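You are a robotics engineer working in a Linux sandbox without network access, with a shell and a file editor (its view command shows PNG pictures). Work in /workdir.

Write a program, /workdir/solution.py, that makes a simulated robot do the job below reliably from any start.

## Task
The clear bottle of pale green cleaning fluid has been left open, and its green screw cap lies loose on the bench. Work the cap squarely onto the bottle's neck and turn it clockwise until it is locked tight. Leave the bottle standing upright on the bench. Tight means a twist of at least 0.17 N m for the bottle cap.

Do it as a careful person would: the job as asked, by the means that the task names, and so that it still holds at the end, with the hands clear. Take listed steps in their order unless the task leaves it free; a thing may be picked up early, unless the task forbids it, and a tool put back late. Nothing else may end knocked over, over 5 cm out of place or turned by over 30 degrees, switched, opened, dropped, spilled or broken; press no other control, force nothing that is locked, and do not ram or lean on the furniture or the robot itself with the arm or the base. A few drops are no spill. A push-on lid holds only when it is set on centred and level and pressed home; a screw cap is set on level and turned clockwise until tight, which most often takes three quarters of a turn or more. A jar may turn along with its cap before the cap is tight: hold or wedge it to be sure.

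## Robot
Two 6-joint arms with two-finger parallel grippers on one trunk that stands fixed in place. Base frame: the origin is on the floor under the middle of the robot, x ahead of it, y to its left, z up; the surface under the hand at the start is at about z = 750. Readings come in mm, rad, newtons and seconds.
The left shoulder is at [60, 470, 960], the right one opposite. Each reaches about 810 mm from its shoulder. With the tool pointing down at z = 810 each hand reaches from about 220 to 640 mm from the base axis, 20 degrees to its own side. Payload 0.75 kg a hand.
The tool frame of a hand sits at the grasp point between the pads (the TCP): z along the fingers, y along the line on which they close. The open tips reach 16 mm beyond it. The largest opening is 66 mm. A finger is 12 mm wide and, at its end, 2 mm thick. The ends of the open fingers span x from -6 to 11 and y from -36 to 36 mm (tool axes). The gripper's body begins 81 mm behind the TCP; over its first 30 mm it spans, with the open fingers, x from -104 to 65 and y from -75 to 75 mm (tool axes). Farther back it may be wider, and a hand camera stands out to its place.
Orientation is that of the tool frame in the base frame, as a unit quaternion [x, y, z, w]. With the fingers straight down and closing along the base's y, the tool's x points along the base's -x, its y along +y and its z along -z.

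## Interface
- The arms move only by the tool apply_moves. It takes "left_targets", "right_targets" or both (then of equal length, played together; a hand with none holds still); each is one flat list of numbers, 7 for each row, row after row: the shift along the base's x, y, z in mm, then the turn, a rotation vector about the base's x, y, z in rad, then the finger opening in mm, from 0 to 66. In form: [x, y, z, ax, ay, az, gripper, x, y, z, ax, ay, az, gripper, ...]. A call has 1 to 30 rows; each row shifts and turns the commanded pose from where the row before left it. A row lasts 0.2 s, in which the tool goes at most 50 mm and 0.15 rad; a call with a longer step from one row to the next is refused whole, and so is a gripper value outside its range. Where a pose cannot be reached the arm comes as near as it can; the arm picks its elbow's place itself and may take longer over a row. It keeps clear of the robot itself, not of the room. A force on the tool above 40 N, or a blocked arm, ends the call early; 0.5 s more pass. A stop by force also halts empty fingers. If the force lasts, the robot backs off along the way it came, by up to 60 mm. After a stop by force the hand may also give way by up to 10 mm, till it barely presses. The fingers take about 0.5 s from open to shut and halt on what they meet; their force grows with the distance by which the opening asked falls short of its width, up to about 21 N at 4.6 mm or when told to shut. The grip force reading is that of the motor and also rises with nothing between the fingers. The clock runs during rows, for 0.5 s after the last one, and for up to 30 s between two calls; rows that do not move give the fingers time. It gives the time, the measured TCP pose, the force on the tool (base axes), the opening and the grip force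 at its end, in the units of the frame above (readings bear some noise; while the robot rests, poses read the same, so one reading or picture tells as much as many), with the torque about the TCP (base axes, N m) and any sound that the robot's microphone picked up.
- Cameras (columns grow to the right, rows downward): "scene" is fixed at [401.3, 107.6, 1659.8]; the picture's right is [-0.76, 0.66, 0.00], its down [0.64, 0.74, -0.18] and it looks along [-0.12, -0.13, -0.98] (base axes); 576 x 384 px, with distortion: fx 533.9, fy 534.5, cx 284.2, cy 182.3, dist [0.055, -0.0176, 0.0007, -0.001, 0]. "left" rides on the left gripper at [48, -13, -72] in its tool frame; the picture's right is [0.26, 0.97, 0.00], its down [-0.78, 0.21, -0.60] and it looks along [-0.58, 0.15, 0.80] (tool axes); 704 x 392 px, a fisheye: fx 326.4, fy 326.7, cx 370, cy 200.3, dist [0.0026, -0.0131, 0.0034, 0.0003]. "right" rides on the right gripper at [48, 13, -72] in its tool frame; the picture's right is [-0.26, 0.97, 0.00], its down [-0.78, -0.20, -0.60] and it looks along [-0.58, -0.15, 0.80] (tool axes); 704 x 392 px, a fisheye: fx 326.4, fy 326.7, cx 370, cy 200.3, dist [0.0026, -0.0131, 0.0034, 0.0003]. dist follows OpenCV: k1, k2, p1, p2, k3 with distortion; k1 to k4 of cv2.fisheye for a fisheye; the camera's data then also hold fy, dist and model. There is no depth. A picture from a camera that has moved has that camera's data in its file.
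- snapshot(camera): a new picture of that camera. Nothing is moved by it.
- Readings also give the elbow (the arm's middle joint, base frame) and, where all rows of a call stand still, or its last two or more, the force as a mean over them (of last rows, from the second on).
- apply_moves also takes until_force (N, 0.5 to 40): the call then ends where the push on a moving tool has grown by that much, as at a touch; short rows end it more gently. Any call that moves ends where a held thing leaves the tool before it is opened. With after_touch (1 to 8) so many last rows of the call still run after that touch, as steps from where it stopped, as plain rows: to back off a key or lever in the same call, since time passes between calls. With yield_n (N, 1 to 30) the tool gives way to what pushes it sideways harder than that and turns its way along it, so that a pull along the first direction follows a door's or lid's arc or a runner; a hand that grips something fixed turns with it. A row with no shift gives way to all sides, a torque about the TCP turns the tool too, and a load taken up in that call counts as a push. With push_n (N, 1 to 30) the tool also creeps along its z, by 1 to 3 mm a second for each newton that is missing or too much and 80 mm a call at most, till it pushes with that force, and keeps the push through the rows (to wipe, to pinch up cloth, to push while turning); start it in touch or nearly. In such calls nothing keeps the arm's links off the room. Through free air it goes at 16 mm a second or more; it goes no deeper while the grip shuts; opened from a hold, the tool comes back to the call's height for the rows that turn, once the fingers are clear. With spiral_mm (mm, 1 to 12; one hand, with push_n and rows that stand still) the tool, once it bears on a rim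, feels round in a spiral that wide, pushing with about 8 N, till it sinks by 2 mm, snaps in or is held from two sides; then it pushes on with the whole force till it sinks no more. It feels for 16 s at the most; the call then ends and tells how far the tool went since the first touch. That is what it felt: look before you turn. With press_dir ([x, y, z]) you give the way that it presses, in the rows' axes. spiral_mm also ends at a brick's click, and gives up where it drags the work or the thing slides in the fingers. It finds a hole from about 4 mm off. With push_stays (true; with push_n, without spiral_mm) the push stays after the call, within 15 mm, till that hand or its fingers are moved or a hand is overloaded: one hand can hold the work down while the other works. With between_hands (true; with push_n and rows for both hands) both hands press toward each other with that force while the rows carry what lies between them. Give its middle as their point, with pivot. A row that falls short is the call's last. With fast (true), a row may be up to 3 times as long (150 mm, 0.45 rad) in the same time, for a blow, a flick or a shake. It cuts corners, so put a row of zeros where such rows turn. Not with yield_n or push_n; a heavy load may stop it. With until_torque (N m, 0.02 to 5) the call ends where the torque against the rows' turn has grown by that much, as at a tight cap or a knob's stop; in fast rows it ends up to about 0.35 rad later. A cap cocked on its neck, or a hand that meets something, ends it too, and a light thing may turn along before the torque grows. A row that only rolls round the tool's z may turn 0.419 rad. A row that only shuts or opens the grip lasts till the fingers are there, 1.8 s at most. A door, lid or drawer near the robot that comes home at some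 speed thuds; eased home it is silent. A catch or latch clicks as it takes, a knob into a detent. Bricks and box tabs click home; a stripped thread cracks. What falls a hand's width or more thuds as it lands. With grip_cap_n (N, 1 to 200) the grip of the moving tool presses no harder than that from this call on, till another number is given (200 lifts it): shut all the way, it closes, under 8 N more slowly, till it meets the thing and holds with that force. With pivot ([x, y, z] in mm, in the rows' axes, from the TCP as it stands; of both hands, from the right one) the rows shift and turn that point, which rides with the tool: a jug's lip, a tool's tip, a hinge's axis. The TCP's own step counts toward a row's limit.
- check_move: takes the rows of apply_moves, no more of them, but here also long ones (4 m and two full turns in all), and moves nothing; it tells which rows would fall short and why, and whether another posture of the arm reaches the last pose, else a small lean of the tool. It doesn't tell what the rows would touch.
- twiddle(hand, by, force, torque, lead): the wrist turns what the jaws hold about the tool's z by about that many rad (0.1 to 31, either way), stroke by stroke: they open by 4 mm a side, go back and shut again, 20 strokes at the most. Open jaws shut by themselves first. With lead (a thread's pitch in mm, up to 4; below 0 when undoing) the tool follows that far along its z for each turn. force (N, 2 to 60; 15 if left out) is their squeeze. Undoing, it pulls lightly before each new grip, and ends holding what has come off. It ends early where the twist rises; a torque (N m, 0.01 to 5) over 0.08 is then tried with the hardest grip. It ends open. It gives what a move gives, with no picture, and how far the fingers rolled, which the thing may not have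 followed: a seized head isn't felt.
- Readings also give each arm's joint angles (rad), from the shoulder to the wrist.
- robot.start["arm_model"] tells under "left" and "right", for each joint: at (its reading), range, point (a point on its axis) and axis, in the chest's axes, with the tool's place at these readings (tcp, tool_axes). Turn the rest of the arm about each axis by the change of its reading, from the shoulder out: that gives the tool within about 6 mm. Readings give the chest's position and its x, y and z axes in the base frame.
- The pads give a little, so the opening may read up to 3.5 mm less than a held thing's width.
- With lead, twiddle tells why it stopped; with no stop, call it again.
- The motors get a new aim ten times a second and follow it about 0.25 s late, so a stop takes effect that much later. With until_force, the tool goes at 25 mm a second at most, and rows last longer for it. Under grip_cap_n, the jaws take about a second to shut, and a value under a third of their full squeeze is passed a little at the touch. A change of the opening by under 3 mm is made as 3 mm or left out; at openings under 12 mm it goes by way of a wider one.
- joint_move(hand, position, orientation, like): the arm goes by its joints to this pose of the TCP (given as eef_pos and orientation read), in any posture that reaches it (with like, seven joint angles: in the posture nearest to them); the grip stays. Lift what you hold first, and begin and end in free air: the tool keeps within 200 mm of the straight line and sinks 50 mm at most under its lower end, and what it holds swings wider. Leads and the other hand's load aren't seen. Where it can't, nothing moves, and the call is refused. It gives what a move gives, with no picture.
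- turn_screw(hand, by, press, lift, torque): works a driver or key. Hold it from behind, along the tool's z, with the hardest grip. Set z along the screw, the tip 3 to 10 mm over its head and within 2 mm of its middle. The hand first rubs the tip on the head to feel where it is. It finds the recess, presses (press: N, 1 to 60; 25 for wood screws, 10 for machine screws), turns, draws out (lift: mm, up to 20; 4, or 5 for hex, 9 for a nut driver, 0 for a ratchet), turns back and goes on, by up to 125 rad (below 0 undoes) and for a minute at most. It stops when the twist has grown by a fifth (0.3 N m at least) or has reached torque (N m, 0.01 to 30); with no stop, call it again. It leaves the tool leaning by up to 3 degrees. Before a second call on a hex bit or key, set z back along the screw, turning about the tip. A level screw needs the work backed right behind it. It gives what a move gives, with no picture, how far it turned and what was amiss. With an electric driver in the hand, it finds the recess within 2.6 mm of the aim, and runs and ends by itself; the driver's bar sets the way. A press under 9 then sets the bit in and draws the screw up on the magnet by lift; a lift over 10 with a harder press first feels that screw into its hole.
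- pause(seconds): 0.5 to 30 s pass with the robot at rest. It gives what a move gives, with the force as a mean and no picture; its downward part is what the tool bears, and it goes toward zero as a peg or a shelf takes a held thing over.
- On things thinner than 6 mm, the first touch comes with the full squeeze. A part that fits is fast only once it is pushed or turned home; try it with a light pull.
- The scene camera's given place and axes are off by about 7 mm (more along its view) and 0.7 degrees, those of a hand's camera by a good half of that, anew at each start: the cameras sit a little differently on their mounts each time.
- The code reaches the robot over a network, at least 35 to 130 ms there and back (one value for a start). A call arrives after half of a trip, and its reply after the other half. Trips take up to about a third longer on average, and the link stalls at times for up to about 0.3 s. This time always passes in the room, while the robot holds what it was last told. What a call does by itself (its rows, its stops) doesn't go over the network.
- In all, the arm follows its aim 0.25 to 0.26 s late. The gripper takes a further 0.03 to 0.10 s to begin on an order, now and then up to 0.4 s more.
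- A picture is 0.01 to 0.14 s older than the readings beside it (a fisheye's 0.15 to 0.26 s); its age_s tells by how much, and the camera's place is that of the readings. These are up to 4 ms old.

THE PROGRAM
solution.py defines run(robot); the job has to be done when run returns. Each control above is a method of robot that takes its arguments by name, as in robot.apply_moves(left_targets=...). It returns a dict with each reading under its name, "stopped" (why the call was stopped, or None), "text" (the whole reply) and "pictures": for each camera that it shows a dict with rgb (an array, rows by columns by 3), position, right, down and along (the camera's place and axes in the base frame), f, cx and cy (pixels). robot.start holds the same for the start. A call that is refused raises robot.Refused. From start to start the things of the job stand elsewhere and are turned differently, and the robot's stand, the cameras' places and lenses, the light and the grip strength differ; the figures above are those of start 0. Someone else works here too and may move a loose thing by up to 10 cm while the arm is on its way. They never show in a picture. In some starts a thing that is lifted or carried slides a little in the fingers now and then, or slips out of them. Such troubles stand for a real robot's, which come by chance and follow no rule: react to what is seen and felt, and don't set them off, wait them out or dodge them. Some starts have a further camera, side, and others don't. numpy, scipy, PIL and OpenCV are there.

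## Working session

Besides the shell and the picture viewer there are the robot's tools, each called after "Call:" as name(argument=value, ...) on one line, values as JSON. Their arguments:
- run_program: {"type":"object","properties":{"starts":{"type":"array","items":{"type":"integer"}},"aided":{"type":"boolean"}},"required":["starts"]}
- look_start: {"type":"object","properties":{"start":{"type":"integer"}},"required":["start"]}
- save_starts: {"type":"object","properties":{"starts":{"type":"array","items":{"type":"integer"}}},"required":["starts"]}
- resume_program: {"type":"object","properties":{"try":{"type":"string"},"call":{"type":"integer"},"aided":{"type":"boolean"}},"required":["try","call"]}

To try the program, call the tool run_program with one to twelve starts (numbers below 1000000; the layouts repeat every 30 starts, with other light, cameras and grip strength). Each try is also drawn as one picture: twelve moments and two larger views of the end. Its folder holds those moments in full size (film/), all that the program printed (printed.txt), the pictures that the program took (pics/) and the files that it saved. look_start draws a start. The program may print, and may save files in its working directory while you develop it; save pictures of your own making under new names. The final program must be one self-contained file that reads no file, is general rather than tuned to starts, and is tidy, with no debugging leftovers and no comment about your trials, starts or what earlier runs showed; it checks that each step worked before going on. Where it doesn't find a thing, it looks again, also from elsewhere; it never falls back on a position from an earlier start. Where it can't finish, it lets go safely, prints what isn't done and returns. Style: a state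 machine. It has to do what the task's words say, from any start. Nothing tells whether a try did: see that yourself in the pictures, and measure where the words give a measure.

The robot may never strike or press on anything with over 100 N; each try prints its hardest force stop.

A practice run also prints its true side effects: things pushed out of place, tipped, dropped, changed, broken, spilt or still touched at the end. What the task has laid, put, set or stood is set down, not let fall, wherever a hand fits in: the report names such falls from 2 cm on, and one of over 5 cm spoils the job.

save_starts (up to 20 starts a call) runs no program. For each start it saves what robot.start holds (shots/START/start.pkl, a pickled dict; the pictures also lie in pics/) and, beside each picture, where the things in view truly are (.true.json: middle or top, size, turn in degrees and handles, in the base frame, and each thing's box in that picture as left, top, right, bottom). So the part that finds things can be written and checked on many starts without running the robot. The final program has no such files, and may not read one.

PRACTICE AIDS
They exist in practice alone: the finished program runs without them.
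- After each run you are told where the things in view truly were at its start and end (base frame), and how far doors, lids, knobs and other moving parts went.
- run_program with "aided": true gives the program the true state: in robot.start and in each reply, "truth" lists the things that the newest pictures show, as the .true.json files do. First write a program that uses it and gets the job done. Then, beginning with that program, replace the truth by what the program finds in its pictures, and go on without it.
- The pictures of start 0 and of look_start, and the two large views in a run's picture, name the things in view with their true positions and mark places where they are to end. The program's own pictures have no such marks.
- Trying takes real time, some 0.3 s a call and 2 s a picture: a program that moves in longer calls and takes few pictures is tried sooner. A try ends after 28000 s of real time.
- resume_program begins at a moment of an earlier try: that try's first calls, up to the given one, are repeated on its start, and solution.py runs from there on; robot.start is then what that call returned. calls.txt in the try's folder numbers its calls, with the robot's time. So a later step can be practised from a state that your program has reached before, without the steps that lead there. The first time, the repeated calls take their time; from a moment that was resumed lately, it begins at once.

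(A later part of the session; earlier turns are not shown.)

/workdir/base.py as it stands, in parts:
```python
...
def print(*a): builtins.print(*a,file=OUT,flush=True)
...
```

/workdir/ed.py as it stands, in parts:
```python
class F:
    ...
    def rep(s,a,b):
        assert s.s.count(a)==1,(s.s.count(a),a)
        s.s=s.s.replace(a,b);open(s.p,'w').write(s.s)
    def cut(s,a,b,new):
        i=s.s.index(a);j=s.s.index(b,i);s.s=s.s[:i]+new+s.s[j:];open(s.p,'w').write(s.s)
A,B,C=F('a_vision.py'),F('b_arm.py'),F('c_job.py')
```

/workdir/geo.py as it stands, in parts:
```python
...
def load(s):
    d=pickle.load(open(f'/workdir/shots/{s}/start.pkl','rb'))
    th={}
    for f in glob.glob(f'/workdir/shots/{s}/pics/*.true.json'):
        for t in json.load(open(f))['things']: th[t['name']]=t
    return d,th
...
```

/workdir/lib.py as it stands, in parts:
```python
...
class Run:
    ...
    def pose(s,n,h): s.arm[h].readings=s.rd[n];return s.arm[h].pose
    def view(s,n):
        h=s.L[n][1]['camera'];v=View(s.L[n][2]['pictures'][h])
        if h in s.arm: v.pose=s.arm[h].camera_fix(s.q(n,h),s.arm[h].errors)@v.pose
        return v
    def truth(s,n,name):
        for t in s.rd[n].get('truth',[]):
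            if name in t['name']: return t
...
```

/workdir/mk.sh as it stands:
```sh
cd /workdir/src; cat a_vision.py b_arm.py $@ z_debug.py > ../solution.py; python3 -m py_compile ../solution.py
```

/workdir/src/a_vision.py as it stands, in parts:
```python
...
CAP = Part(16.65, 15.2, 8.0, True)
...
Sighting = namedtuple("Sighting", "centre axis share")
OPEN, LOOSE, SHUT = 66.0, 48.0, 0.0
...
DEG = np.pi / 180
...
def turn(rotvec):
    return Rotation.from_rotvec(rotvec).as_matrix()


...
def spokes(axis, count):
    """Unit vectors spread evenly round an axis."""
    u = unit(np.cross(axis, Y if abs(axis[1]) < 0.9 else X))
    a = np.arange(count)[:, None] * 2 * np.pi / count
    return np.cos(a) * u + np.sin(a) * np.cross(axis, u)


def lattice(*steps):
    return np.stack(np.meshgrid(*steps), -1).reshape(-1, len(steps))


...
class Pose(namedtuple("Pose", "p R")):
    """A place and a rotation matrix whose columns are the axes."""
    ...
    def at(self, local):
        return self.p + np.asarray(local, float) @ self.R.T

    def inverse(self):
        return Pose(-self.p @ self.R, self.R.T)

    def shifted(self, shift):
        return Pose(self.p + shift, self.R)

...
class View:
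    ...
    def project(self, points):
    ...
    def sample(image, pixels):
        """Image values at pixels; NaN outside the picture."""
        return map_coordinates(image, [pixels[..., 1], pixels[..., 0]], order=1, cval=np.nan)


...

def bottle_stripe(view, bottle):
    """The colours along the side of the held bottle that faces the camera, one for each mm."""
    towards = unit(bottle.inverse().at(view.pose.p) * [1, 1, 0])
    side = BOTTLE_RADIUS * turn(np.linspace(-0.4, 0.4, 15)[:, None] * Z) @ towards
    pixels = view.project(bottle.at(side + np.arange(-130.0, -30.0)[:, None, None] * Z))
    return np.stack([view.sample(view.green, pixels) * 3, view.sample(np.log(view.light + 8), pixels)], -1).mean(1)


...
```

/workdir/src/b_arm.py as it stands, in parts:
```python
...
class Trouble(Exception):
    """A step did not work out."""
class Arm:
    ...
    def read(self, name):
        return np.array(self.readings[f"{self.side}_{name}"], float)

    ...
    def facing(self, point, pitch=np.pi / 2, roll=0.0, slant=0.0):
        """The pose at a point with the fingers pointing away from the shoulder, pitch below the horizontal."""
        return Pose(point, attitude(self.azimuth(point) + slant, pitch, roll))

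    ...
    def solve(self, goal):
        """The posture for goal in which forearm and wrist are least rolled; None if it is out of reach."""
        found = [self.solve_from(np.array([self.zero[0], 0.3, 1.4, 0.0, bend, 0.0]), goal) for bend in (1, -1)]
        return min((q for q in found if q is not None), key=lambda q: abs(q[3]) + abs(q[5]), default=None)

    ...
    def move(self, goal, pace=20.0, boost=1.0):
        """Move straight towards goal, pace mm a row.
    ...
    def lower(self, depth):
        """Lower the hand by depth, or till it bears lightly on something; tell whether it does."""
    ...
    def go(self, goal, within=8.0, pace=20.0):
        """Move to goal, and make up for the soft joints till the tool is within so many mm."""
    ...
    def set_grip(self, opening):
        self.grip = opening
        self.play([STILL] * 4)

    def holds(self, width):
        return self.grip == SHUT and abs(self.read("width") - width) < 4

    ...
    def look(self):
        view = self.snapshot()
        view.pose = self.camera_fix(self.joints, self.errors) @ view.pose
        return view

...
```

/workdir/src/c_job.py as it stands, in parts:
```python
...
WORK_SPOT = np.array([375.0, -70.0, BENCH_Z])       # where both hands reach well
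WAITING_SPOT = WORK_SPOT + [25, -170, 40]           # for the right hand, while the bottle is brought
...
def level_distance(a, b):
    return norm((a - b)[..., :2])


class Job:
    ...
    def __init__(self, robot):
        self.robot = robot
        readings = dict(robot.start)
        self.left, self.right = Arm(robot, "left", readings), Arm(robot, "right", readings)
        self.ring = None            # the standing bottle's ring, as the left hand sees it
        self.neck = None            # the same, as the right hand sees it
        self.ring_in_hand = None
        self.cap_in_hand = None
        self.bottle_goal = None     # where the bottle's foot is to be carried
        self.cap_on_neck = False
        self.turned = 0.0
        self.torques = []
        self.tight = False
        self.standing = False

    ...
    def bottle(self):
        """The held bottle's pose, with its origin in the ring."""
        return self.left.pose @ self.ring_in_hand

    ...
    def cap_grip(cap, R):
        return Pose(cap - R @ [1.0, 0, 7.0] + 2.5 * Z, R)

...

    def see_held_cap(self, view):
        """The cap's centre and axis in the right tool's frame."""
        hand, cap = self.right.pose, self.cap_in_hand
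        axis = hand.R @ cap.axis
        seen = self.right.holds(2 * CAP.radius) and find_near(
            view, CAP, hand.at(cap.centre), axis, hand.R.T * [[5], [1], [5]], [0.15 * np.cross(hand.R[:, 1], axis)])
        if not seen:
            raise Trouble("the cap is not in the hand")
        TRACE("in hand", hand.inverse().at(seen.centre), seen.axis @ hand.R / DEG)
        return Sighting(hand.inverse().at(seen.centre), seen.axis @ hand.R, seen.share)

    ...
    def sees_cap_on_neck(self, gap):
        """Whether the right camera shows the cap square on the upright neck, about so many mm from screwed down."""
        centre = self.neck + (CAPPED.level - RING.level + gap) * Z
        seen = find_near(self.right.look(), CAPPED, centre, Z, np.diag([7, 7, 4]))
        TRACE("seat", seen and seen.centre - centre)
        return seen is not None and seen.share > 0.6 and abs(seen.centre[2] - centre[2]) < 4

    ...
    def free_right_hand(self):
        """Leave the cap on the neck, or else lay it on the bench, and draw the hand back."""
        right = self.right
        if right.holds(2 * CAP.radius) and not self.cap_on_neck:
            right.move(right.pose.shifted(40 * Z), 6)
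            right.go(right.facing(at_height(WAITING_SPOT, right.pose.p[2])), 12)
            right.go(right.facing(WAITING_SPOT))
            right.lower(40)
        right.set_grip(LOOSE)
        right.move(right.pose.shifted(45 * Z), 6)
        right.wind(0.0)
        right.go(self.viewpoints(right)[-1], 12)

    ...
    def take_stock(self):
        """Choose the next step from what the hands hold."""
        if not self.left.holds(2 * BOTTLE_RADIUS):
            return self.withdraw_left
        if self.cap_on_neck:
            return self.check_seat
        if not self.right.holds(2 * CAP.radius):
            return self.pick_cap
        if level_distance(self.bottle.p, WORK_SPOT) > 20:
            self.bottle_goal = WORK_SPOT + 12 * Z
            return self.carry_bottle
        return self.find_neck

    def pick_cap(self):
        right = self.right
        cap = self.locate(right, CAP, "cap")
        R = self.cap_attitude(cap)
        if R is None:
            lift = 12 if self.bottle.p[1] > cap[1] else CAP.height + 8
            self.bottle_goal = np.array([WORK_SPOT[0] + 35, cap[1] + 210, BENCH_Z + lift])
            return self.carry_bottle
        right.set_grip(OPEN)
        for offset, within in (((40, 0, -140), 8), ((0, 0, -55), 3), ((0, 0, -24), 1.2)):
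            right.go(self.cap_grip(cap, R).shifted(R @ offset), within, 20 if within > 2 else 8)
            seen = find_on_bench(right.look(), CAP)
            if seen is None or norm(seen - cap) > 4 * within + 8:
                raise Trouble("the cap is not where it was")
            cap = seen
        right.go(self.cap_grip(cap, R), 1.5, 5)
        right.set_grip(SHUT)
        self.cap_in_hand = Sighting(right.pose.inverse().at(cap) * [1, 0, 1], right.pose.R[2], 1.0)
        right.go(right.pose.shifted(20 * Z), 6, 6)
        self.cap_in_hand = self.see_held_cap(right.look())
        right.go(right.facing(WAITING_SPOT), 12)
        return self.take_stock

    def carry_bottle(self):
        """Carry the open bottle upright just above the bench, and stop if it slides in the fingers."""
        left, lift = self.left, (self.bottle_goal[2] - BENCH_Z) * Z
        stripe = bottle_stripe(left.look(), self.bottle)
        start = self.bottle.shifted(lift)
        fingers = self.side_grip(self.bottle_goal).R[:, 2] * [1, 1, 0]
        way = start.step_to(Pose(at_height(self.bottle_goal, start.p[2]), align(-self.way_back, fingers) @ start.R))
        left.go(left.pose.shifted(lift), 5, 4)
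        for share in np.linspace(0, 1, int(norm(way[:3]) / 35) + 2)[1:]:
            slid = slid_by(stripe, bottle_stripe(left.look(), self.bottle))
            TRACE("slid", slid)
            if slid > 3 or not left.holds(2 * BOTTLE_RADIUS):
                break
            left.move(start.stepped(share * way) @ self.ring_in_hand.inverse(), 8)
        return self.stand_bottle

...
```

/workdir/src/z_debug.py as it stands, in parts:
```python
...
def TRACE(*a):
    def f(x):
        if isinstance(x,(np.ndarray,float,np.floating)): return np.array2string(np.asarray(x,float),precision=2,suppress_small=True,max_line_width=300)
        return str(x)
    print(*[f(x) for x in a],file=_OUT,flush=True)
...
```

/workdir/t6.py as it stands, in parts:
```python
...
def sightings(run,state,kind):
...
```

```bash
cd /workdir && ls runs | tail -12; for r in 0 10 19; do echo == $r; cat runs/020_start$r/printed.txt | head -30; grep -E "snap" runs/020_start$r/out.txt | grep "le cap" | awk 'NR%12==0' | cut -c1-230 | tail -12; done; cat lib.py | head -50; cat tr.py
```

```text
018_start7
019_start10
019_start12
019_start21
019_start24
019_start27
019_start29
020_start0
020_start1
020_start10
020_start16
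020_start19
== 0
drop
seat_cap: the cap is not in the hand
pick_cap: the cap is not to be seen
pick_cap: the cap is not to be seen
pick_cap: the cap is not to be seen
pick_cap: the cap is not to be seen
pick_cap: the cap is not to be seen
pick_cap: the cap is not to be seen
pick_cap: the cap is not to be seen
pick_cap: the cap is not to be seen
pick_cap: the cap is not to be seen
pick_cap: the cap is out of reach
Not done: the cap is not on the bottle.
#36 snap left ('bottle', [468.0, 93.0, 839.0], -59.0, 0) ('le cap', [420.0, -50.0, 758.0], -90.0, 0)
#82 snap left ('bottle', [469.0, 94.0, 839.0], -59.0, 0) ('le cap', [395.0, -238.0, 785.0], -67.0, 1)
== 10
drop
seat_cap: the cap is not in the hand
seat_cap: the cap slides in the fingers
seat_cap: the cap does not go onto the neck
seat_cap: the cap does not go onto the neck
seat_cap: the cap does not go onto the neck
seat_cap: the cap does not go onto the neck
seat_cap: the cap does not go onto the neck
seat_cap: the cap does not go onto the neck
seat_cap: the cap does not go onto the neck
seat_cap: the cap does not go onto the neck
seat_cap: the cap does not go onto the neck
Not done: the cap is not on the bottle.
#36 snap left ('bottle', [435.0, 100.0, 839.0], -113.0, 0) ('le cap', [420.0, -100.0, 758.0], -90.0, 0)
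#83 snap left ('bottle', [436.0, 101.0, 839.0], -113.0, 0) ('le cap', [398.0, -235.0, 788.0], -101.0, 1)
#137 snap left ('bottle', [378.0, -72.0, 839.0], -128.0, 0) ('le cap', [329.0, -124.0, 758.0], -19.0, 180)
#190 snap left ('bottle', [416.0, 81.0, 839.0], -111.0, 0) ('le cap', [397.0, -237.0, 781.0], -37.0, 180)
#272 snap right ('bottle', [382.0, -74.0, 839.0], -122.0, 0) ('le cap', [348.0, -42.0, 958.0], -20.0, 179)
#378 snap right ('bottle', [382.0, -73.0, 839.0], -122.0, 0) ('le cap', [347.0, -39.0, 962.0], -21.0, 180)
#480 snap right ('bottle', [382.0, -72.0, 839.0], -122.0, 0) ('le cap', [349.0, -41.0, 958.0], -21.0, 179)
#565 snap right ('bottle', [382.0, -72.0, 839.0], -121.0, 0) ('le cap', [395.0, -238.0, 758.0], -38.0, 180)
#630 snap right ('bottle', [382.0, -72.0, 839.0], -121.0, 0) ('le cap', [349.0, -40.0, 959.0], -22.0, 180)
== 19
perch
check_seat: the cap has fallen off the neck
seat_cap: the cap does not go onto the neck
seat_cap: the cap does not go onto the neck
seat_cap: the cap does not go onto the neck
seat_cap: the cap does not go onto the neck
seat_cap: the cap does not go onto the neck
seat_cap: the cap does not go onto the neck
seat_cap: the cap does not go onto the neck
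seat_cap: the cap does not go onto the neck
seat_cap: the cap does not go onto the neck
seat_cap: the cap does not go onto the neck
Not done: the cap is not on the bottle.
#36 snap left ('bottle', [501.0, 139.0, 839.0], 117.0, 0) ('le cap', [420.0, -50.0, 758.0], -90.0, 0)
#83 snap left ('bottle', [502.0, 140.0, 839.0], 118.0, 0) ('le cap', [395.0, -233.0, 791.0], -104.0, 1)
#142 snap right ('bottle', [387.0, -68.0, 839.0], 96.0, 0) ('le cap', [414.0, -110.0, 758.0], -152.0, 180)
#199 snap right ('bottle', [423.0, 100.0, 839.0], 109.0, 0) ('le cap', [414.0, -110.0, 758.0], -152.0, 180)
#278 snap right ('bottle', [388.0, -66.0, 839.0], 97.0, 0) ('le cap', [392.0, -238.0, 758.0], -163.0, 180)
#382 snap right ('bottle', [389.0, -66.0, 839.0], 97.0, 0) ('le cap', [393.0, -238.0, 758.0], -164.0, 180)
#502 snap right ('bottle', [388.0, -66.0, 839.0], 98.0, 0) ('le cap', [395.0, -240.0, 776.0], -165.0, 179)
#606 snap right ('bottle', [388.0, -65.0, 839.0], 99.0, 0) ('le cap', [392.0, -238.0, 774.0], -165.0, 179)
#714 snap right ('bottle', [388.0, -65.0, 839.0], 99.0, 0) ('le cap', [394.0, -236.0, 776.0], -165.0, 180)
import pickle,sys,time,os
LAST=[];VERB=[0]
def TRACE(*a):
    LAST.append(a)
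    if VERB[0]: print(*[np.round(x,2) if not isinstance(x,str) else x for x in a])
exec(open('/workdir/src/a_vision.py').read()+open('/workdir/src/b_arm.py').read())
np.set_printoptions(suppress=True,linewidth=250,precision=2)
class Run:
    def __init__(s,run,ncal={'right':7,'left':7},errors=None):
        s.L=L=pickle.load(open(f'/workdir/runs/{run}/log.pkl','rb'));s.start=L[0][2];s.rd=[];r={}
        for l in L: r={**r,**l[2]};s.rd.append(r)
        s.arm={h:Arm(s,h,dict(s.start)) for h in('right','left')}
        f=f'/workdir/runs/{errors or run}/err.pkl'
        if os.path.exists(f): E=pickle.load(open(f,'rb'))
        else:
            for h,a in s.arm.items(): a.calibrate([(s.q(n,h),View(L[n][2]['pictures'][h])) for n in s.snaps(h)[:ncal[h]]])
            E={h:a.errors for h,a in s.arm.items()};pickle.dump(E,open(f,'wb'))
        for h in E: s.arm[h].errors=E[h]
    def snaps(s,h): return [i for i,l in enumerate(s.L) if l[0]=='snapshot' and l[1]['camera']==h]
    def q(s,n,h): s.arm[h].readings=s.rd[n];return s.arm[h].joints
    def pose(s,n,h): s.arm[h].readings=s.rd[n];return s.arm[h].pose
    def view(s,n):
        h=s.L[n][1]['camera'];v=View(s.L[n][2]['pictures'][h])
        if h in s.arm: v.pose=s.arm[h].camera_fix(s.q(n,h),s.arm[h].errors)@v.pose
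        return v
    def truth(s,n,name):
        for t in s.rd[n].get('truth',[]):
            if name in t['name']: return t
def draw(items,f='pics/v.png',size=400,cols=4):
    ims=[]
    for v,part,c,ax in items:
        px,nm=silhouette(v,part,c,ax,72);m=v.project(c);r=v.scale(c)*26;k=size/(2*r)
        M=np.array([[k,0,size/2-k*m[0]],[0,k,size/2-k*m[1]]]);im=cv2.warpAffine(v.rgb[:,:,::-1],M,(size,size),flags=cv2.INTER_CUBIC)
        e=green_edges(v,px,nm,max(1.5*v.scale(c),2))
        for P,col in((px,(255,0,255)),(e,(0,255,255))):
            for p in P:
                if np.isfinite(p).all(): cv2.circle(im,tuple(int(round(x*8)) for x in M@[*p,1]),10,col,-1,cv2.LINE_AA,3)
        ims.append(im)
    while len(ims)%cols: ims.append(ims[0]*0)
    cv2.imwrite(f,np.vstack([np.hstack(ims[i:i+cols]) for i in range(0,len(ims),cols)]))
import sys,pickle
L=pickle.load(open(f'runs/{sys.argv[1]}/log.pkl','rb'))
for n in range(int(sys.argv[2]),min(int(sys.argv[3])+1,len(L))):
    nm,kw,o=L[n]
    if nm=='check_move': continue
    h='left' if 'left_targets' in kw or kw.get('hand')=='left' else 'right'
    print(n,nm[:5],o.get('t',''),h[0],o.get(h+'_eef_pos',''),o.get(h+'_wrist_force',''),o.get(h+'_width',''),*[(t['name'][-3:],[int(x) for x in t['centre']],int(t['yaw']),t['tilt']) for t in sorted(o.get('truth',[]),key=lambda t:t['name']) if t['name'] in('bottle cap','cleaning fluid bottle')])
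```

```bash
cd /workdir && cat view.py; cat t6.py; cat o.sh; cat st.py; python3 tr.py 020_start0 120 260 | grep cap | awk 'NR%6==1' | cut -c1-170 | head -20; grep -n -E "=====|snap right" runs/020_start10/out.txt | cut -c1-30 | sed -n 18,60p | tr '\n' ' '; python3 -c "
import pickle
L=pickle.load(open('runs/020_start1/log.pkl','rb'));print(L[0][2]['arm_model']['right'])"
```

```text
import sys,pickle,numpy as np,cv2
# view.py run n1,n2,... [x0,y0,x1,y1,scale] [cols]
L=pickle.load(open(sys.argv[1]+'/log.pkl','rb'))
S=[i for i,l in enumerate(L) if l[0]=='snapshot'];print(S)
ims=[]
crop=[float(x) for x in sys.argv[3].split(',')] if len(sys.argv)>3 else [0,0,704,392,1]
cols=int(sys.argv[4]) if len(sys.argv)>4 else 2
for n in map(int,sys.argv[2].split(',')):
    if n<0: n=S[n]
    for c,p in L[n][2]['pictures'].items():
        im=p['rgb'][:,:,::-1].copy();c2=np.zeros((392,704,3),np.uint8);h,w=im.shape[:2]
        if h>392: im=cv2.resize(im,(int(w*392/h),392));h,w=im.shape[:2]
        c2[:h,:w]=im;x0,y0,x1,y1=map(int,crop[:4]);c2=cv2.resize(c2[y0:y1,x0:x1],None,fx=crop[4],fy=crop[4],interpolation=cv2.INTER_CUBIC)
        cv2.putText(c2,str(n),(5,20),0,.7,(0,0,255),2);ims.append(c2)
while len(ims)%cols: ims.append(ims[0]*0)
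cv2.imwrite('pics/v.png',np.vstack([np.hstack(ims[i:i+cols]) for i in range(0,len(ims),cols)]))
from lib import *
import re
def sightings(run,state,kind):
    st=None;n=None;out=[]
    for l in open(f'runs/{run}/out.txt'):
        if l.startswith('====='): st=l[6:].strip()
        m=re.match(r'#(\d+) snap',l)
        if m: n=int(m[1])
        if l.startswith('near '+kind) and st==state:
            v=[float(x) for x in re.findall(r'-?\d+\.?\d*',l)];out.append((n,np.array(v[:3]),unit(np.array(v[3:6])),v[6],v[7]))
    return out
if __name__=='__main__':
    it=[]
    for run,state,kind,part,k in (('019_start12','grip_bottle','ring',RING,0),('019_start12','grip_bottle','ring',RING,4),('019_start21','grip_bottle','ring',RING,0),('019_start27','grip_bottle','ring',RING,0),('019_start21','check_seat','cap',CAP,0),('019_start12','check_seat','cap',CAP,0),('019_start27','let_go','cap',CAP,0),('019_start27','let_go','cap',CAP,1)):
        r=Run(run);n,c,ax,_,_=sightings(run,state,kind)[k];it.append((r.view(n),part,c,ax));print(run,n)
    draw(it)
# compact log: o.sh run [from-state]
sed -n "/===== ${2:-calibrate}/,\$p" /workdir/runs/$1/out.txt | grep -v -E "^#[0-9]+ (apply|check|joint)|^fingers|^  File|^    [a-z~]" | sed "s/('bottle', /B(/; s/('le cap', /C(/; s/\.0,/,/g; s/\.0]/]/g; s/  */ /g" | cut -c1-200
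import sys,re,glob,pickle,numpy as np
def sq(s): return re.sub(r' +',' ',s).replace('[ ','[').replace(' ]',']')
def nums(s): return [float(x) for x in re.findall(r'-?\d+\.?\d*',s)]
for pat in sys.argv[1:]:
  for d in sorted(glob.glob(f'runs/{pat}'),key=lambda d:(d.split('_')[0],int(d.split('start')[1]))):
    T=open(d+'/out.txt').read().split('\n');o=[];st=''
    for l in T:
        if l.startswith('====='):
            st=l[6:]
            if st not in('take_stock','calibrate'): o.append('|'+''.join(w[0] for w in st.split('_')).upper()+('r' if st=='screw_cap' else ''))
        elif l.startswith('TROUBLE') or l.startswith('REFUSED'): o.append('!!'+l[8:])
        elif l.startswith('cal '): o.append('c%d/%.2f'%tuple(nums(l)[-2:]))
        elif l.startswith('slid'): o.append(l[5:])
        elif l.startswith('attitude'): o.append('att%d,%d'%tuple(nums(l)[:2]))
        elif l.startswith('in hand'): n=nums(l);o.append('ih(%.1f %.1f %.1f %.0f°)'%tuple(n[:4]))
        elif l.startswith('OFFSET'):
            s='o(%.1f %.1f %.1f)'%tuple(nums(l))
            if s!=o[-1]: o.append(s)
        elif 'spiral_mm' in l: o.append('SPIRAL')
        elif l.startswith('near') and (st in('check_seat','let_go','check_result') or 'ring' in l): o.append('%.2f/%.2f'%tuple(nums(l)[-2:]))
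        elif l.startswith('torques'): n=nums(l);o.append('free%.2f max%.2f turned%.0f grip%.0f'%(np.median(n[:6]),max(n[:-2]),n[-2],n[-1]))
        elif l.startswith(('final','seat ')): o.append(sq(l))
    print(d[5:],' '.join(o))
    L=pickle.load(open(d+'/log.pkl','rb'))
    for name,h in(('bottle cap','right'),('cleaning fluid bottle','left')):
        last=None;ev=[]
        for n,(nm,kw,r) in enumerate(L):
            if h+'_targets' in kw and nm=='apply_moves' and kw[h+'_targets'][6]==0: break
            for t in r.get('truth',[]):
                if t['name']==name:
                    if last is not None and np.linalg.norm(np.subtract(t['centre'],last))>4: ev.append((n,last,t['centre']))
                    last=t['centre']
        if ev: print('    MOVED',name,ev)
120 apply 170.9 r [414.2, -99.6, 975.1] [-9.7, -9.7, -5.2] 31.9 ('cap', [413, -98, 964], -50, 1) ('tle', [375, -75, 839], -77, 0)
126 apply 177.8 r [332.0, -81.9, 975.1] [-1.1, -2.0, -3.3] 31.9 ('cap', [331, -80, 964], -51, 0) ('tle', [375, -75, 839], -77, 0)
115:===== take_stock 116:===== carry_bottle 146:===== stand_bottle 158:===== grip_bottle 172:===== take_stock 173:===== find_neck 178:#121 snap right ('bottle', 184:#124 snap right ('bottle', 187:===== seat_cap 194:#130 snap right ('bottle', 196:===== withdraw_right 202:===== take_stock 203:===== pick_cap 204:#135 snap right ('bottle', 206:===== carry_bottle 232:===== stand_bottle 246:===== grip_bottle 258:===== take_stock 259:===== pick_cap 260:#170 snap right ('bottle', 266:#174 snap right ('bottle', 272:#178 snap right ('bottle', 278:#182 snap right ('bottle', 285:#187 snap right ('bottle', 290:===== take_stock 291:===== carry_bottle 317:===== stand_bottle 329:===== grip_bottle 343:===== take_stock 344:===== find_neck 349:#225 snap right ('bottle',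 355:#228 snap right ('bottle', 358:===== seat_cap 363:#232 snap right ('bottle', 367:===== withdraw_right 393:===== take_stock 394:===== pick_cap 395:#247 snap right 401:#251 snap right 407:#255 snap right 411:#258 snap right 420:#264 snap right ('bottle', 425:===== take_stock {'at': [1.08472, 0.54943, 0.0, 0.67422, 0.00087, 1.93225, 1.08245], 'range': [[-3.05433, 3.05433], [-1.81514, 1.22173], [0.0, 0.0], [0.03491, 3.10669], [-3.05433, 3.05433], [-1.8326, 2.19911], [-3.05433, 3.05433]], 'point': [[60.0, -470.0, -48.1], [60.0, -470.0, 0.0], [60.0, -470.0, 0.0], [156.9, -286.6, 224.7], [244.8, -120.3, 292.8], [288.7, -37.1, 326.8], [287.9, -38.4, 222.1]], 'axis': [[0.0, 0.0, 1.0], [-0.8842, 0.4671, 0.0], [0.0, 0.0, 0.0], [-0.8842, 0.4671, 0.0], [0.4393, 0.8315, 0.3402], [-0.8843, 0.4669, 0.0008], [-0.0074, -0.0122, -0.9999]], 'slides': [False, False, False, False, False, False, False], 'tcp': [287.3, -39.6, 127.1], 'tool_axes': [[-1.0, -0.0017, 0.0066], [-0.0018, 0.9999, -0.0122], [-0.0066, -0.0122, -0.9999]]}
```

```bash
cd /workdir && grep -n -E "=====|snap right" runs/020_start10/out.txt | cut -c1-22 | sed -n 8,18p | tr '\n' ' '; python3 view.py runs/020_start10 170,174,178,182,187,225 176,30,528,330,1.1 3 >/dev/null; ls runs/020_start0 runs/020_start0/film | head -40; python3 tr.py 020_start0 126 160 | cut -c1-150 | head -14
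```

```text
23:#21 snap right ('bo 51:===== find_bottle 61:===== grip_bottle 77:===== take_stock 78:===== pick_cap 79:#60 snap right ('bo 85:#64 snap right ('bo 91:#68 snap right ('bo 101:#74 snap right ('b 110:#80 snap right ('b 115:===== take_stock runs/020_start0:
calls.txt
film
film.png
log.pkl
out.txt
pics
printed.txt
solution.py

runs/020_start0/film:
00_0s.png
01_97s.png
02_282s.png
03_344s.png
04_412s.png
05_455s.png
06_490s.png
07_515s.png
08_543s.png
09_568s.png
10_597s.png
11_623s.png
126 apply 177.8 r [332.0, -81.9, 975.1] [-1.1, -2.0, -3.3] 31.9 ('cap', [331, -80, 964], -51, 0) ('tle', [375, -75, 839], -77, 0)
127 apply 179.7 r [332.1, -82.0, 974.9] [5.8, 7.1, 2.6] 48.1 ('tle', [375, -75, 839], -77, 0)
128 apply 181.3 r [332.2, -82.2, 974.7] [5.3, 6.8, 3.7] 0.0 ('tle', [375, -75, 839], -77, 0)
129 apply 183.5 r [375.8, -77.3, 963.2] [-9.8, -11.1, -6.9] 0.0 ('tle', [375, -75, 839], -77, 0)
130 pause 184.5 r [375.9, -77.2, 963.5] [-8.5, -10.9, -6.3] 0.0 ('tle', [375, -75, 839], -77, 0)
131 snaps  r    ('tle', [375, -75, 839], -77, 0)
132 apply 187.2 r [375.9, -77.2, 963.4] [4.2, 4.2, 2.1] 48.4 ('tle', [375, -75, 839], -77, 0)
133 apply 190.0 r [377.2, -75.8, 1007.2] [-7.0, -6.4, -6.1] 48.4 ('tle', [375, -75, 839], -77, 0)
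134 apply 193.0 r [316.7, -220.6, 991.3] [0.4, 2.3, 0.2] 48.4 ('tle', [375, -75, 839], -77, 0)
135 pause 194.0 r [316.7, -220.6, 991.3] [-1.1, -0.5, -2.3] 48.4 ('tle', [375, -75, 839], -77, 0)
136 snaps  r    ('tle', [375, -75, 839], -77, 0)
137 snaps  r    ('tle', [375, -75, 839], -77, 0)
138 pause 195.5 r [316.7, -220.7, 991.4] [-1.8, -0.2, -2.5] 48.4 ('tle', [375, -75, 839], -77, 0)
139 snaps  r    ('tle', [375, -75, 839], -77, 0)
```

View /workdir/pics/v.png

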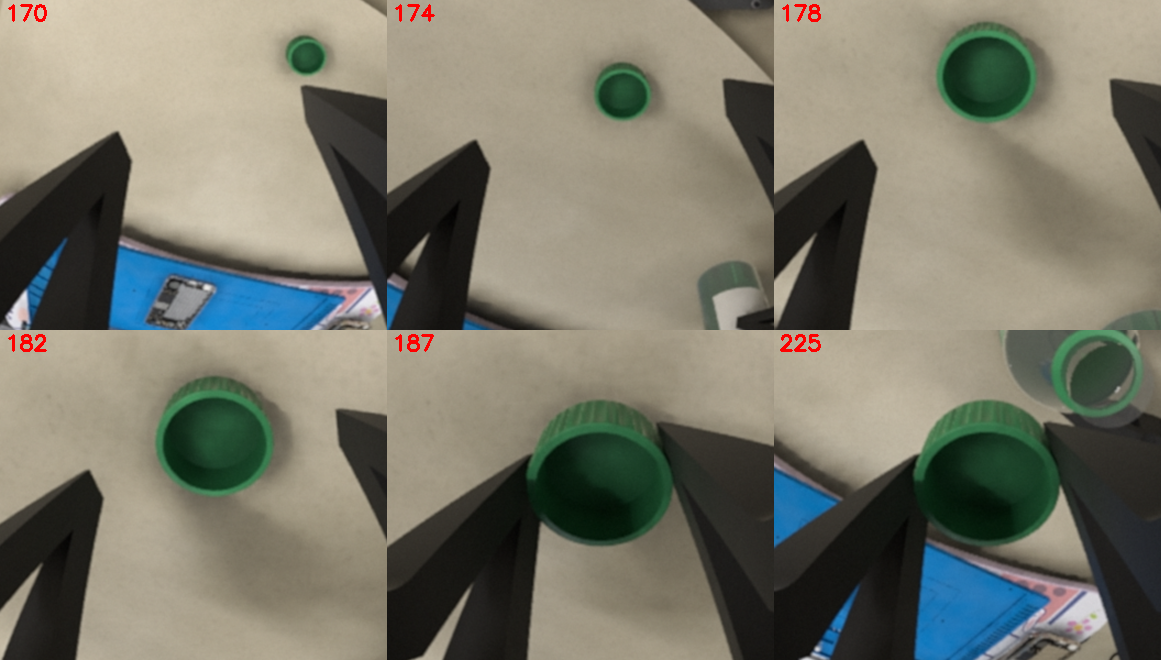

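View /workdir/runs/020_start0/film.png

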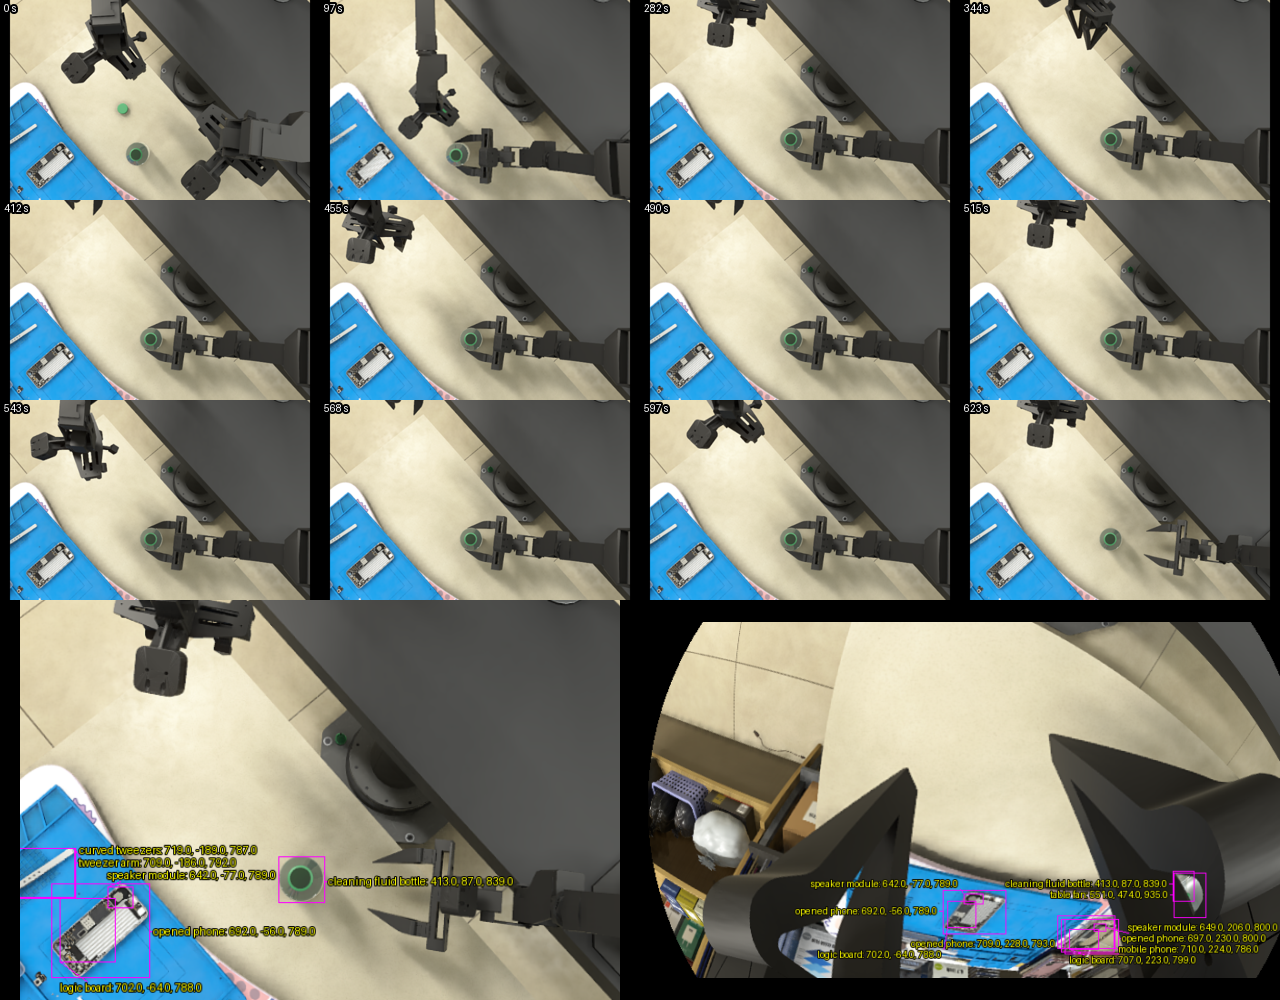

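```bash
cd /workdir && sh o.sh 020_start0 seat_cap | grep -v miss | sed -n 1,60p | cut -c1-140
```

```text
===== seat_cap
 ['heard: thud, thud, thud']
#131 snap right B([375, -75, 839], -77, 0)
TROUBLE the cap is not in the hand
===== withdraw_right
===== take_stock
===== pick_cap
#136 snap right B([375, -75, 839], -77, 0)
found cap [443.22 -26.17 758.41] 0.25 0.24
#137 snap scene B([375, -75, 839], -77, 0)
scene cap [ 362. -116. 758.] 0.85
===== carry_bottle
#139 snap left B([375, -75, 839], -77, 0)
#143 snap left B([373, -77, 852], -77, 0)
slid 0
#146 snap left B([383, -42, 854], -74, 0)
slid 0
#149 snap left B([388, -11, 852], -72, 0)
slid 1
#152 snap left B([397, 23, 855], -69, 0)
slid 0
#155 snap left B([405, 57, 853], -66, 0)
slid 0
===== stand_bottle
===== grip_bottle
#166 snap left B([411, 87, 839], -64, 0)
near ring [411.41 92.11 915.31] [ 0. 0. 57.3] 0.78 0.69
===== take_stock
===== pick_cap
#173 snap right B([413, 88, 839], -63, 0)
found cap [558.74 435.17 758.39] 0.16 0.32
#174 snap scene B([413, 88, 839], -63, 0)
scene cap [412. 80. 758.] 0.47
#177 snap right B([413, 88, 839], -63, 0)
found cap [464.83 196.81 758.29] 0.42 0.25
#178 snap scene B([413, 88, 839], -63, 0)
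scene cap [412. 80. 758.] 0.45
#181 snap right B([413, 88, 839], -63, 0)
found cap [ 245.18 -315.82 758.01] 0. 0.06
#182 snap scene B([413, 88, 839], -63, 0)
scene cap [412. 80. 758.] 0.44
#185 snap right B([413, 88, 839], -63, 0)
found cap [465.14 243. 757.92] 0.63 0.38
#186 snap scene B([413, 88, 839], -63, 0)
scene cap [408. 78. 758.] 0.51
#189 snap right B([413, 88, 839], -63, 0)
found cap [429.61 237.71 758.51] 0.55 0.42
#190 snap scene B([413, 88, 839], -63, 0)
scene cap [414. 76. 758.] 0.41
#193 snap right B([413, 88, 839], -63, 0)
found cap [625.74 250.65 758.38] 0.08 0.4
#194 snap scene B([413, 88, 839], -63, 0)
scene cap [408. 78. 758.] 0.52
#197 snap right B([413, 88, 839], -63, 0)
found cap [605.89 207.1 758.15] 0. 0.11
#198 snap scene B([413, 88, 839], -63, 0)
scene cap [412. 80. 758.] 0.44
TROUBLE the cap is not to be seen
===== withdraw_right
===== take_stock
```

```bash
cd /workdir && cat > t8.py <<'E'
from t6 import *
import glob
def hollow(view,c,ax):
    top=c+CAP.height/2*ax
    rim,inside=(view.sample(view.light,view.project(top+r*spokes(ax,36))) for r in (15.5,11))
    return np.nanmedian(inside/rim)
for run in ['020_start10','020_start19']+[d[5:] for d in sorted(glob.glob('runs/01[79]_*'))]:
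    try: S=sightings(run,'pick_cap','cap')[:4]
    except Exception as e: print(run,e);continue
    if not S: continue
    L=pickle.load(open(f'runs/{run}/log.pkl','rb'))
    T=open(f'runs/{run}/out.txt').read()
    if not os.path.exists(f'runs/{run}/err.pkl'):
        E={}
        for h in('left','right'):
            l=[l for l in T.split('\n') if l.startswith('cal '+h)][-1];v=np.array([float(x) for x in re.findall(r'-?\d+\.?\d*',l)][:12]);v[:9]*=DEG;E[h]=v
        pickle.dump(E,open(f'runs/{run}/err.pkl','wb'))
    r=Run(run)
    print(run,[(round(float(hollow(r.view(n),c,ax)),2),(r.truth(n,'bottle cap') or {}).get('tilt'),sc,sh) for n,c,ax,sc,sh in S])
E
python3 t8.py
```

```text
020_start10 [(1.12, 0, 1.0, 0.76), (0.53, 180, 1.0, 0.81), (0.51, 180, 1.0, 0.6), (0.52, 180, 1.0, 0.5)]
020_start19 [(1.08, 0, 1.0, 0.86), (0.47, 179, 1.0, 0.75), (0.43, 179, 1.0, 0.86), (0.42, 180, 1.0, 0.85)]
017_start17 [(1.07, 0, 1.0, 0.81)]
017_start18 [(0.97, 0, 0.94, 0.86)]
017_start19 [(1.09, 0, 1.0, 0.89)]
017_start20 [(0.99, 0, 1.0, 0.96)]
017_start22 [(1.04, 0, 0.99, 0.92)]
017_start23 [(1.1, 0, 1.0, 0.96)]
017_start24 [(1.18, 1, 1.0, 0.99)]
017_start25 [(1.11, 1, 1.0, 0.85)]
017_start26 [(0.96, 0, 1.0, 0.9)]
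017_start27 [(1.04, 0, 1.0, 0.82)]
017_start28 [(1.07, 0, 1.0, 0.85)]
019_start10 [(1.12, 0, 1.0, 0.78)]
019_start12 [(0.98, 0, 0.98, 0.9)]
019_start21 [(0.94, 0, 1.0, 0.86)]
019_start24 [(1.07, 0, 1.0, 0.85)]
019_start27 [(1.08, 0, 1.0, 0.81)]
019_start29 [(1.08, 0, 0.95, 0.89)]
```

```bash
cd /workdir && python3 - <<'E'
import glob,json
for d in sorted(glob.glob('shots/*'),key=lambda d:int(d.split('/')[1])):
    T={}
    for f in glob.glob(d+'/**/*.true.json',recursive=True):
        j=json.load(open(f))
        for t in (j if isinstance(j,list) else j.get('things',[])): T.setdefault(t['name'],[]).append(t.get('centre'))
    if int(d.split('/')[1])<30: print(d[6:],*[(k[:8],[int(x) for x in T[k][0][:2]]) for k in('bottle cap','cleaning fluid bottle','curved tweezers','mobile phone') if k in T])
E
python3 - <<'E'
import sys;sys.path.insert(0,'/workdir')
from lib import *
r=Run('020_start0');v=r.view(137)
g=lattice(np.arange(600,-600,-2.),np.arange(800,100,-2.));P=np.c_[g[:,1],g[:,0],np.full(len(g),750.)]
px=v.project(P).reshape(350,600,2).astype(np.float32)
im=cv2.remap(v.rgb[:,:,::-1],px[...,0],px[...,1],cv2.INTER_LINEAR)
for y in range(-500,600,100): cv2.putText(im,str(y),(int((600-y)/2)-12,345),0,.35,(0,0,255));cv2.line(im,(int((600-y)/2),320),(int((600-y)/2),333),(0,0,255))
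for x in range(200,800,100): cv2.putText(im,str(x)+'-',(570,int((800-x)/2)+3),0,.35,(0,0,255))
cv2.imwrite('/workdir/pics/v.png',cv2.resize(im,None,fx=1.5,fy=1.5))
E
```

```text
0 ('bottle c', [420, -50]) ('cleaning', [468, 93])
1 ('bottle c', [420, 0]) ('cleaning', [480, 152])
2 ('bottle c', [420, -50]) ('cleaning', [354, 153])
3 ('bottle c', [420, -50]) ('cleaning', [490, 107]) ('mobile p', [710, 224])
4 ('bottle c', [420, -50]) ('cleaning', [468, 104])
5 ('bottle c', [470, 0]) ('cleaning', [497, 123])
6 ('bottle c', [420, -50]) ('cleaning', [345, 71])
7 ('bottle c', [470, 0]) ('cleaning', [462, 208])
8 ('bottle c', [420, -50]) ('cleaning', [382, 76])
9 ('bottle c', [420, 0]) ('cleaning', [353, 139])
10 ('bottle c', [420, -100]) ('cleaning', [435, 100])
11 ('bottle c', [420, 0]) ('cleaning', [418, 149])
12 ('bottle c', [370, 0]) ('cleaning', [329, 180])
14 ('bottle c', [420, 0]) ('cleaning', [344, 152]) ('curved t', [719, -139])
15 ('bottle c', [420, 0]) ('cleaning', [354, 177])
16 ('bottle c', [420, -100]) ('cleaning', [347, 70]) ('mobile p', [710, 174])
17 ('bottle c', [420, -50]) ('cleaning', [498, 143])
18 ('bottle c', [370, -50]) ('cleaning', [365, 91])
19 ('bottle c', [420, -50]) ('cleaning', [501, 139])
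20 ('bottle c', [420, 0]) ('cleaning', [465, 134]) ('curved t', [719, -139])
21 ('bottle c', [370, 0]) ('cleaning', [341, 149]) ('mobile p', [660, 274])
22 ('bottle c', [370, -50]) ('cleaning', [310, 80]) ('mobile p', [660, 224])
23 ('bottle c', [470, 0]) ('cleaning', [418, 199])
24 ('bottle c', [420, -100]) ('cleaning', [419, 35])
25 ('bottle c', [420, 0]) ('cleaning', [341, 129])
26 ('bottle c', [370, 0]) ('cleaning', [441, 139]) ('curved t', [669, -139]) ('mobile p', [660, 274])
27 ('bottle c', [420, -50]) ('cleaning', [441, 158])
28 ('bottle c', [420, -100]) ('cleaning', [344, 102])
29 ('bottle c', [470, -100]) ('cleaning', [423, 90])
```

View /workdir/pics/v.png

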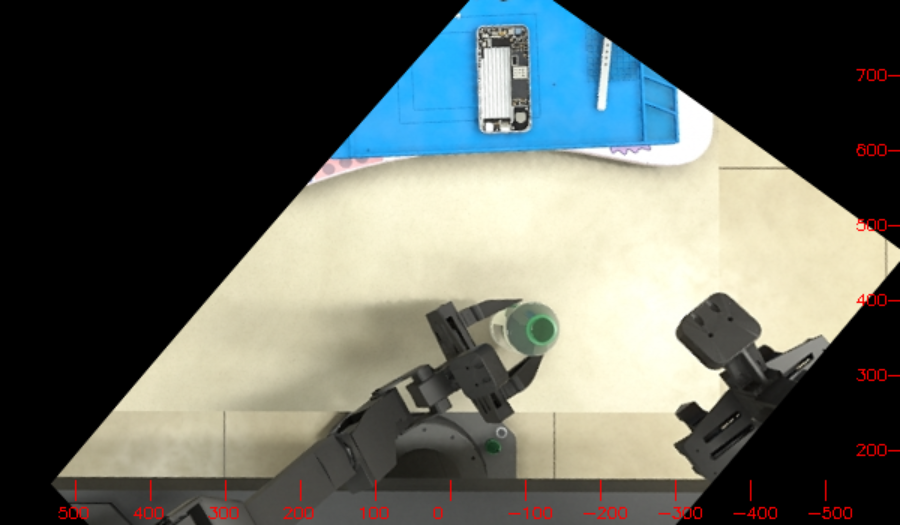

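```bash
cd /workdir && cat ed.py && cp -r src src_bak_021 && python3 - <<'E'
from ed import *
A.rep('''def bottle_stripe(view, bottle):''','''def shows_hollow(view, centre, axis):
    """Whether the cap is upside down: its inside is much darker than its rim."""
    top = centre + CAP.height / 2 * axis
    rim, inside = (view.sample(view.light, view.project(top + radius * spokes(axis, 36))) for radius in (15.5, 11))
    return np.nanmedian(inside / rim) < 0.72


def bottle_stripe(view, bottle):''')
C.rep('''        self.cap_in_hand = None
''','''        self.cap_in_hand = None
        self.cap_upturned = False
''')
C.rep('''        if level_distance(self.bottle.p, WORK_SPOT) > 20:
''','''        if self.cap_upturned:
            return self.flip_cap
        if level_distance(self.bottle.p, WORK_SPOT) > 20:
''')
C.cut('''        right.go(self.cap_grip(cap, R), 1.5, 5)
''','''    def carry_bottle(self):''','''        self.lift_cap(cap, R)
        view = right.look()
        held = self.cap_in_hand = self.see_held_cap(view)
        self.cap_upturned = shows_hollow(view, right.pose.at(held.centre), right.pose.R @ held.axis)
        right.go(right.facing(WAITING_SPOT), 12)
        return self.take_stock

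    def flip_cap(self):
        """Tip a cap that has landed upside down onto its side, and from there onto its rim."""
        right = self.right
        if level_distance(self.bottle.p, WAITING_SPOT) < 230:
            self.bottle_goal = WORK_SPOT + [35, 100, 12]
            return self.carry_bottle
        upright = right.facing(WAITING_SPOT, roll=-np.pi / 2).R
        before, after = upright @ turn(Y * -44 * DEG), upright @ turn(Y * 38 * DEG)
        cap = self.lay_cap(upright)
        for _ in range(2):
            right.go(self.cap_grip(cap + 15 * Z, before), 3, 8)
            self.lift_cap(cap, before)
            cap = self.lay_cap(after)
        return self.withdraw_right

''')
C.rep('''    def see_held_cap(self, view):''','''    def lift_cap(self, cap, R):
        right = self.right
        right.go(self.cap_grip(cap, R), 1.5, 5)
        right.set_grip(SHUT)
        self.cap_in_hand = Sighting(right.pose.inverse().at(cap) * [1, 0, 1], right.pose.R[2], 1.0)
        right.go(right.pose.shifted(20 * Z), 6, 6)
        if not right.holds(2 * CAP.radius):
            raise Trouble("the cap is not in the hand")

    def lay_cap(self, R):
        """Lay the held cap on the bench with the hand in this attitude; tell where it lies."""
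        right = self.right
        right.go(Pose(WAITING_SPOT, R), 3)
        right.lower(40)
        cap = right.pose.at(self.cap_in_hand.centre)
        right.set_grip(LOOSE)
        right.move(right.pose.shifted(12 * Z), 6)
        return cap

    def see_held_cap(self, view):''')
C.rep('''            right.go(right.facing(WAITING_SPOT))
            right.lower(40)
''','''            self.lay_cap(right.pose.R)
''')
C.rep("seen.share > 0.6 and abs(seen.centre[2]","seen.share > 0.68 and abs(seen.centre[2]")
E
grep -n "def carry_bottle" src/c_job.py; python3 - <<'E'
from lib import *
r=Run('020_start0');a=r.arm['right'];W=np.array([400,-240,790.])
up=a.facing(W,roll=-np.pi/2).R
for l in(-44,-20,0,20,38): print(l,a.solve(Pose(W-25*Z,up@turn(Y*l*DEG))))
E
```

```text
class F:
    def __init__(s,n): s.p='/workdir/src/'+n;s.s=open(s.p).read()
    def rep(s,a,b):
        assert s.s.count(a)==1,(s.s.count(a),a)
        s.s=s.s.replace(a,b);open(s.p,'w').write(s.s)
    def cut(s,a,b,new):
        i=s.s.index(a);j=s.s.index(b,i);s.s=s.s[:i]+new+s.s[j:];open(s.p,'w').write(s.s)
A,B,C=F('a_vision.py'),F('b_arm.py'),F('c_job.py')
305:    def carry_bottle(self):
-44 [ 0.27  0.74  1.73 -2.32 -1.13  0.68]
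-20 [ 0.43  0.59  1.83  0.48  0.86 -2.1 ]
0 [ 0.6   0.55  1.85  0.01  0.76 -1.61]
20 [ 0.76  0.59  1.83 -0.45  0.86 -1.11]
38 [ 0.89  0.69  1.76 -0.73  1.06 -0.82]
```

```bash
cd /workdir && cat > src/f2.py <<'E'
# fault injection (dev only): flip the cap once although it is the right way up
_J=Job
class Job(_J):
    n=0
    def pick_cap(s):
        nxt=_J.pick_cap(s)
        if nxt==s.take_stock:
            s.n+=1;TRACE("upturned",s.cap_upturned)
            if s.n==1: s.cap_upturned=True
            if s.n>4: return s.clear_right
        return nxt
    def lay_cap(s,R):
        c=_J.lay_cap(s,R);TRACE("laid",c);s.right.look();return c
    def lift_cap(s,c,R):
        _J.lift_cap(s,c,R);s.right.look()
E
sh mk.sh c_job.py f2.py
```

```text
(no output)
```

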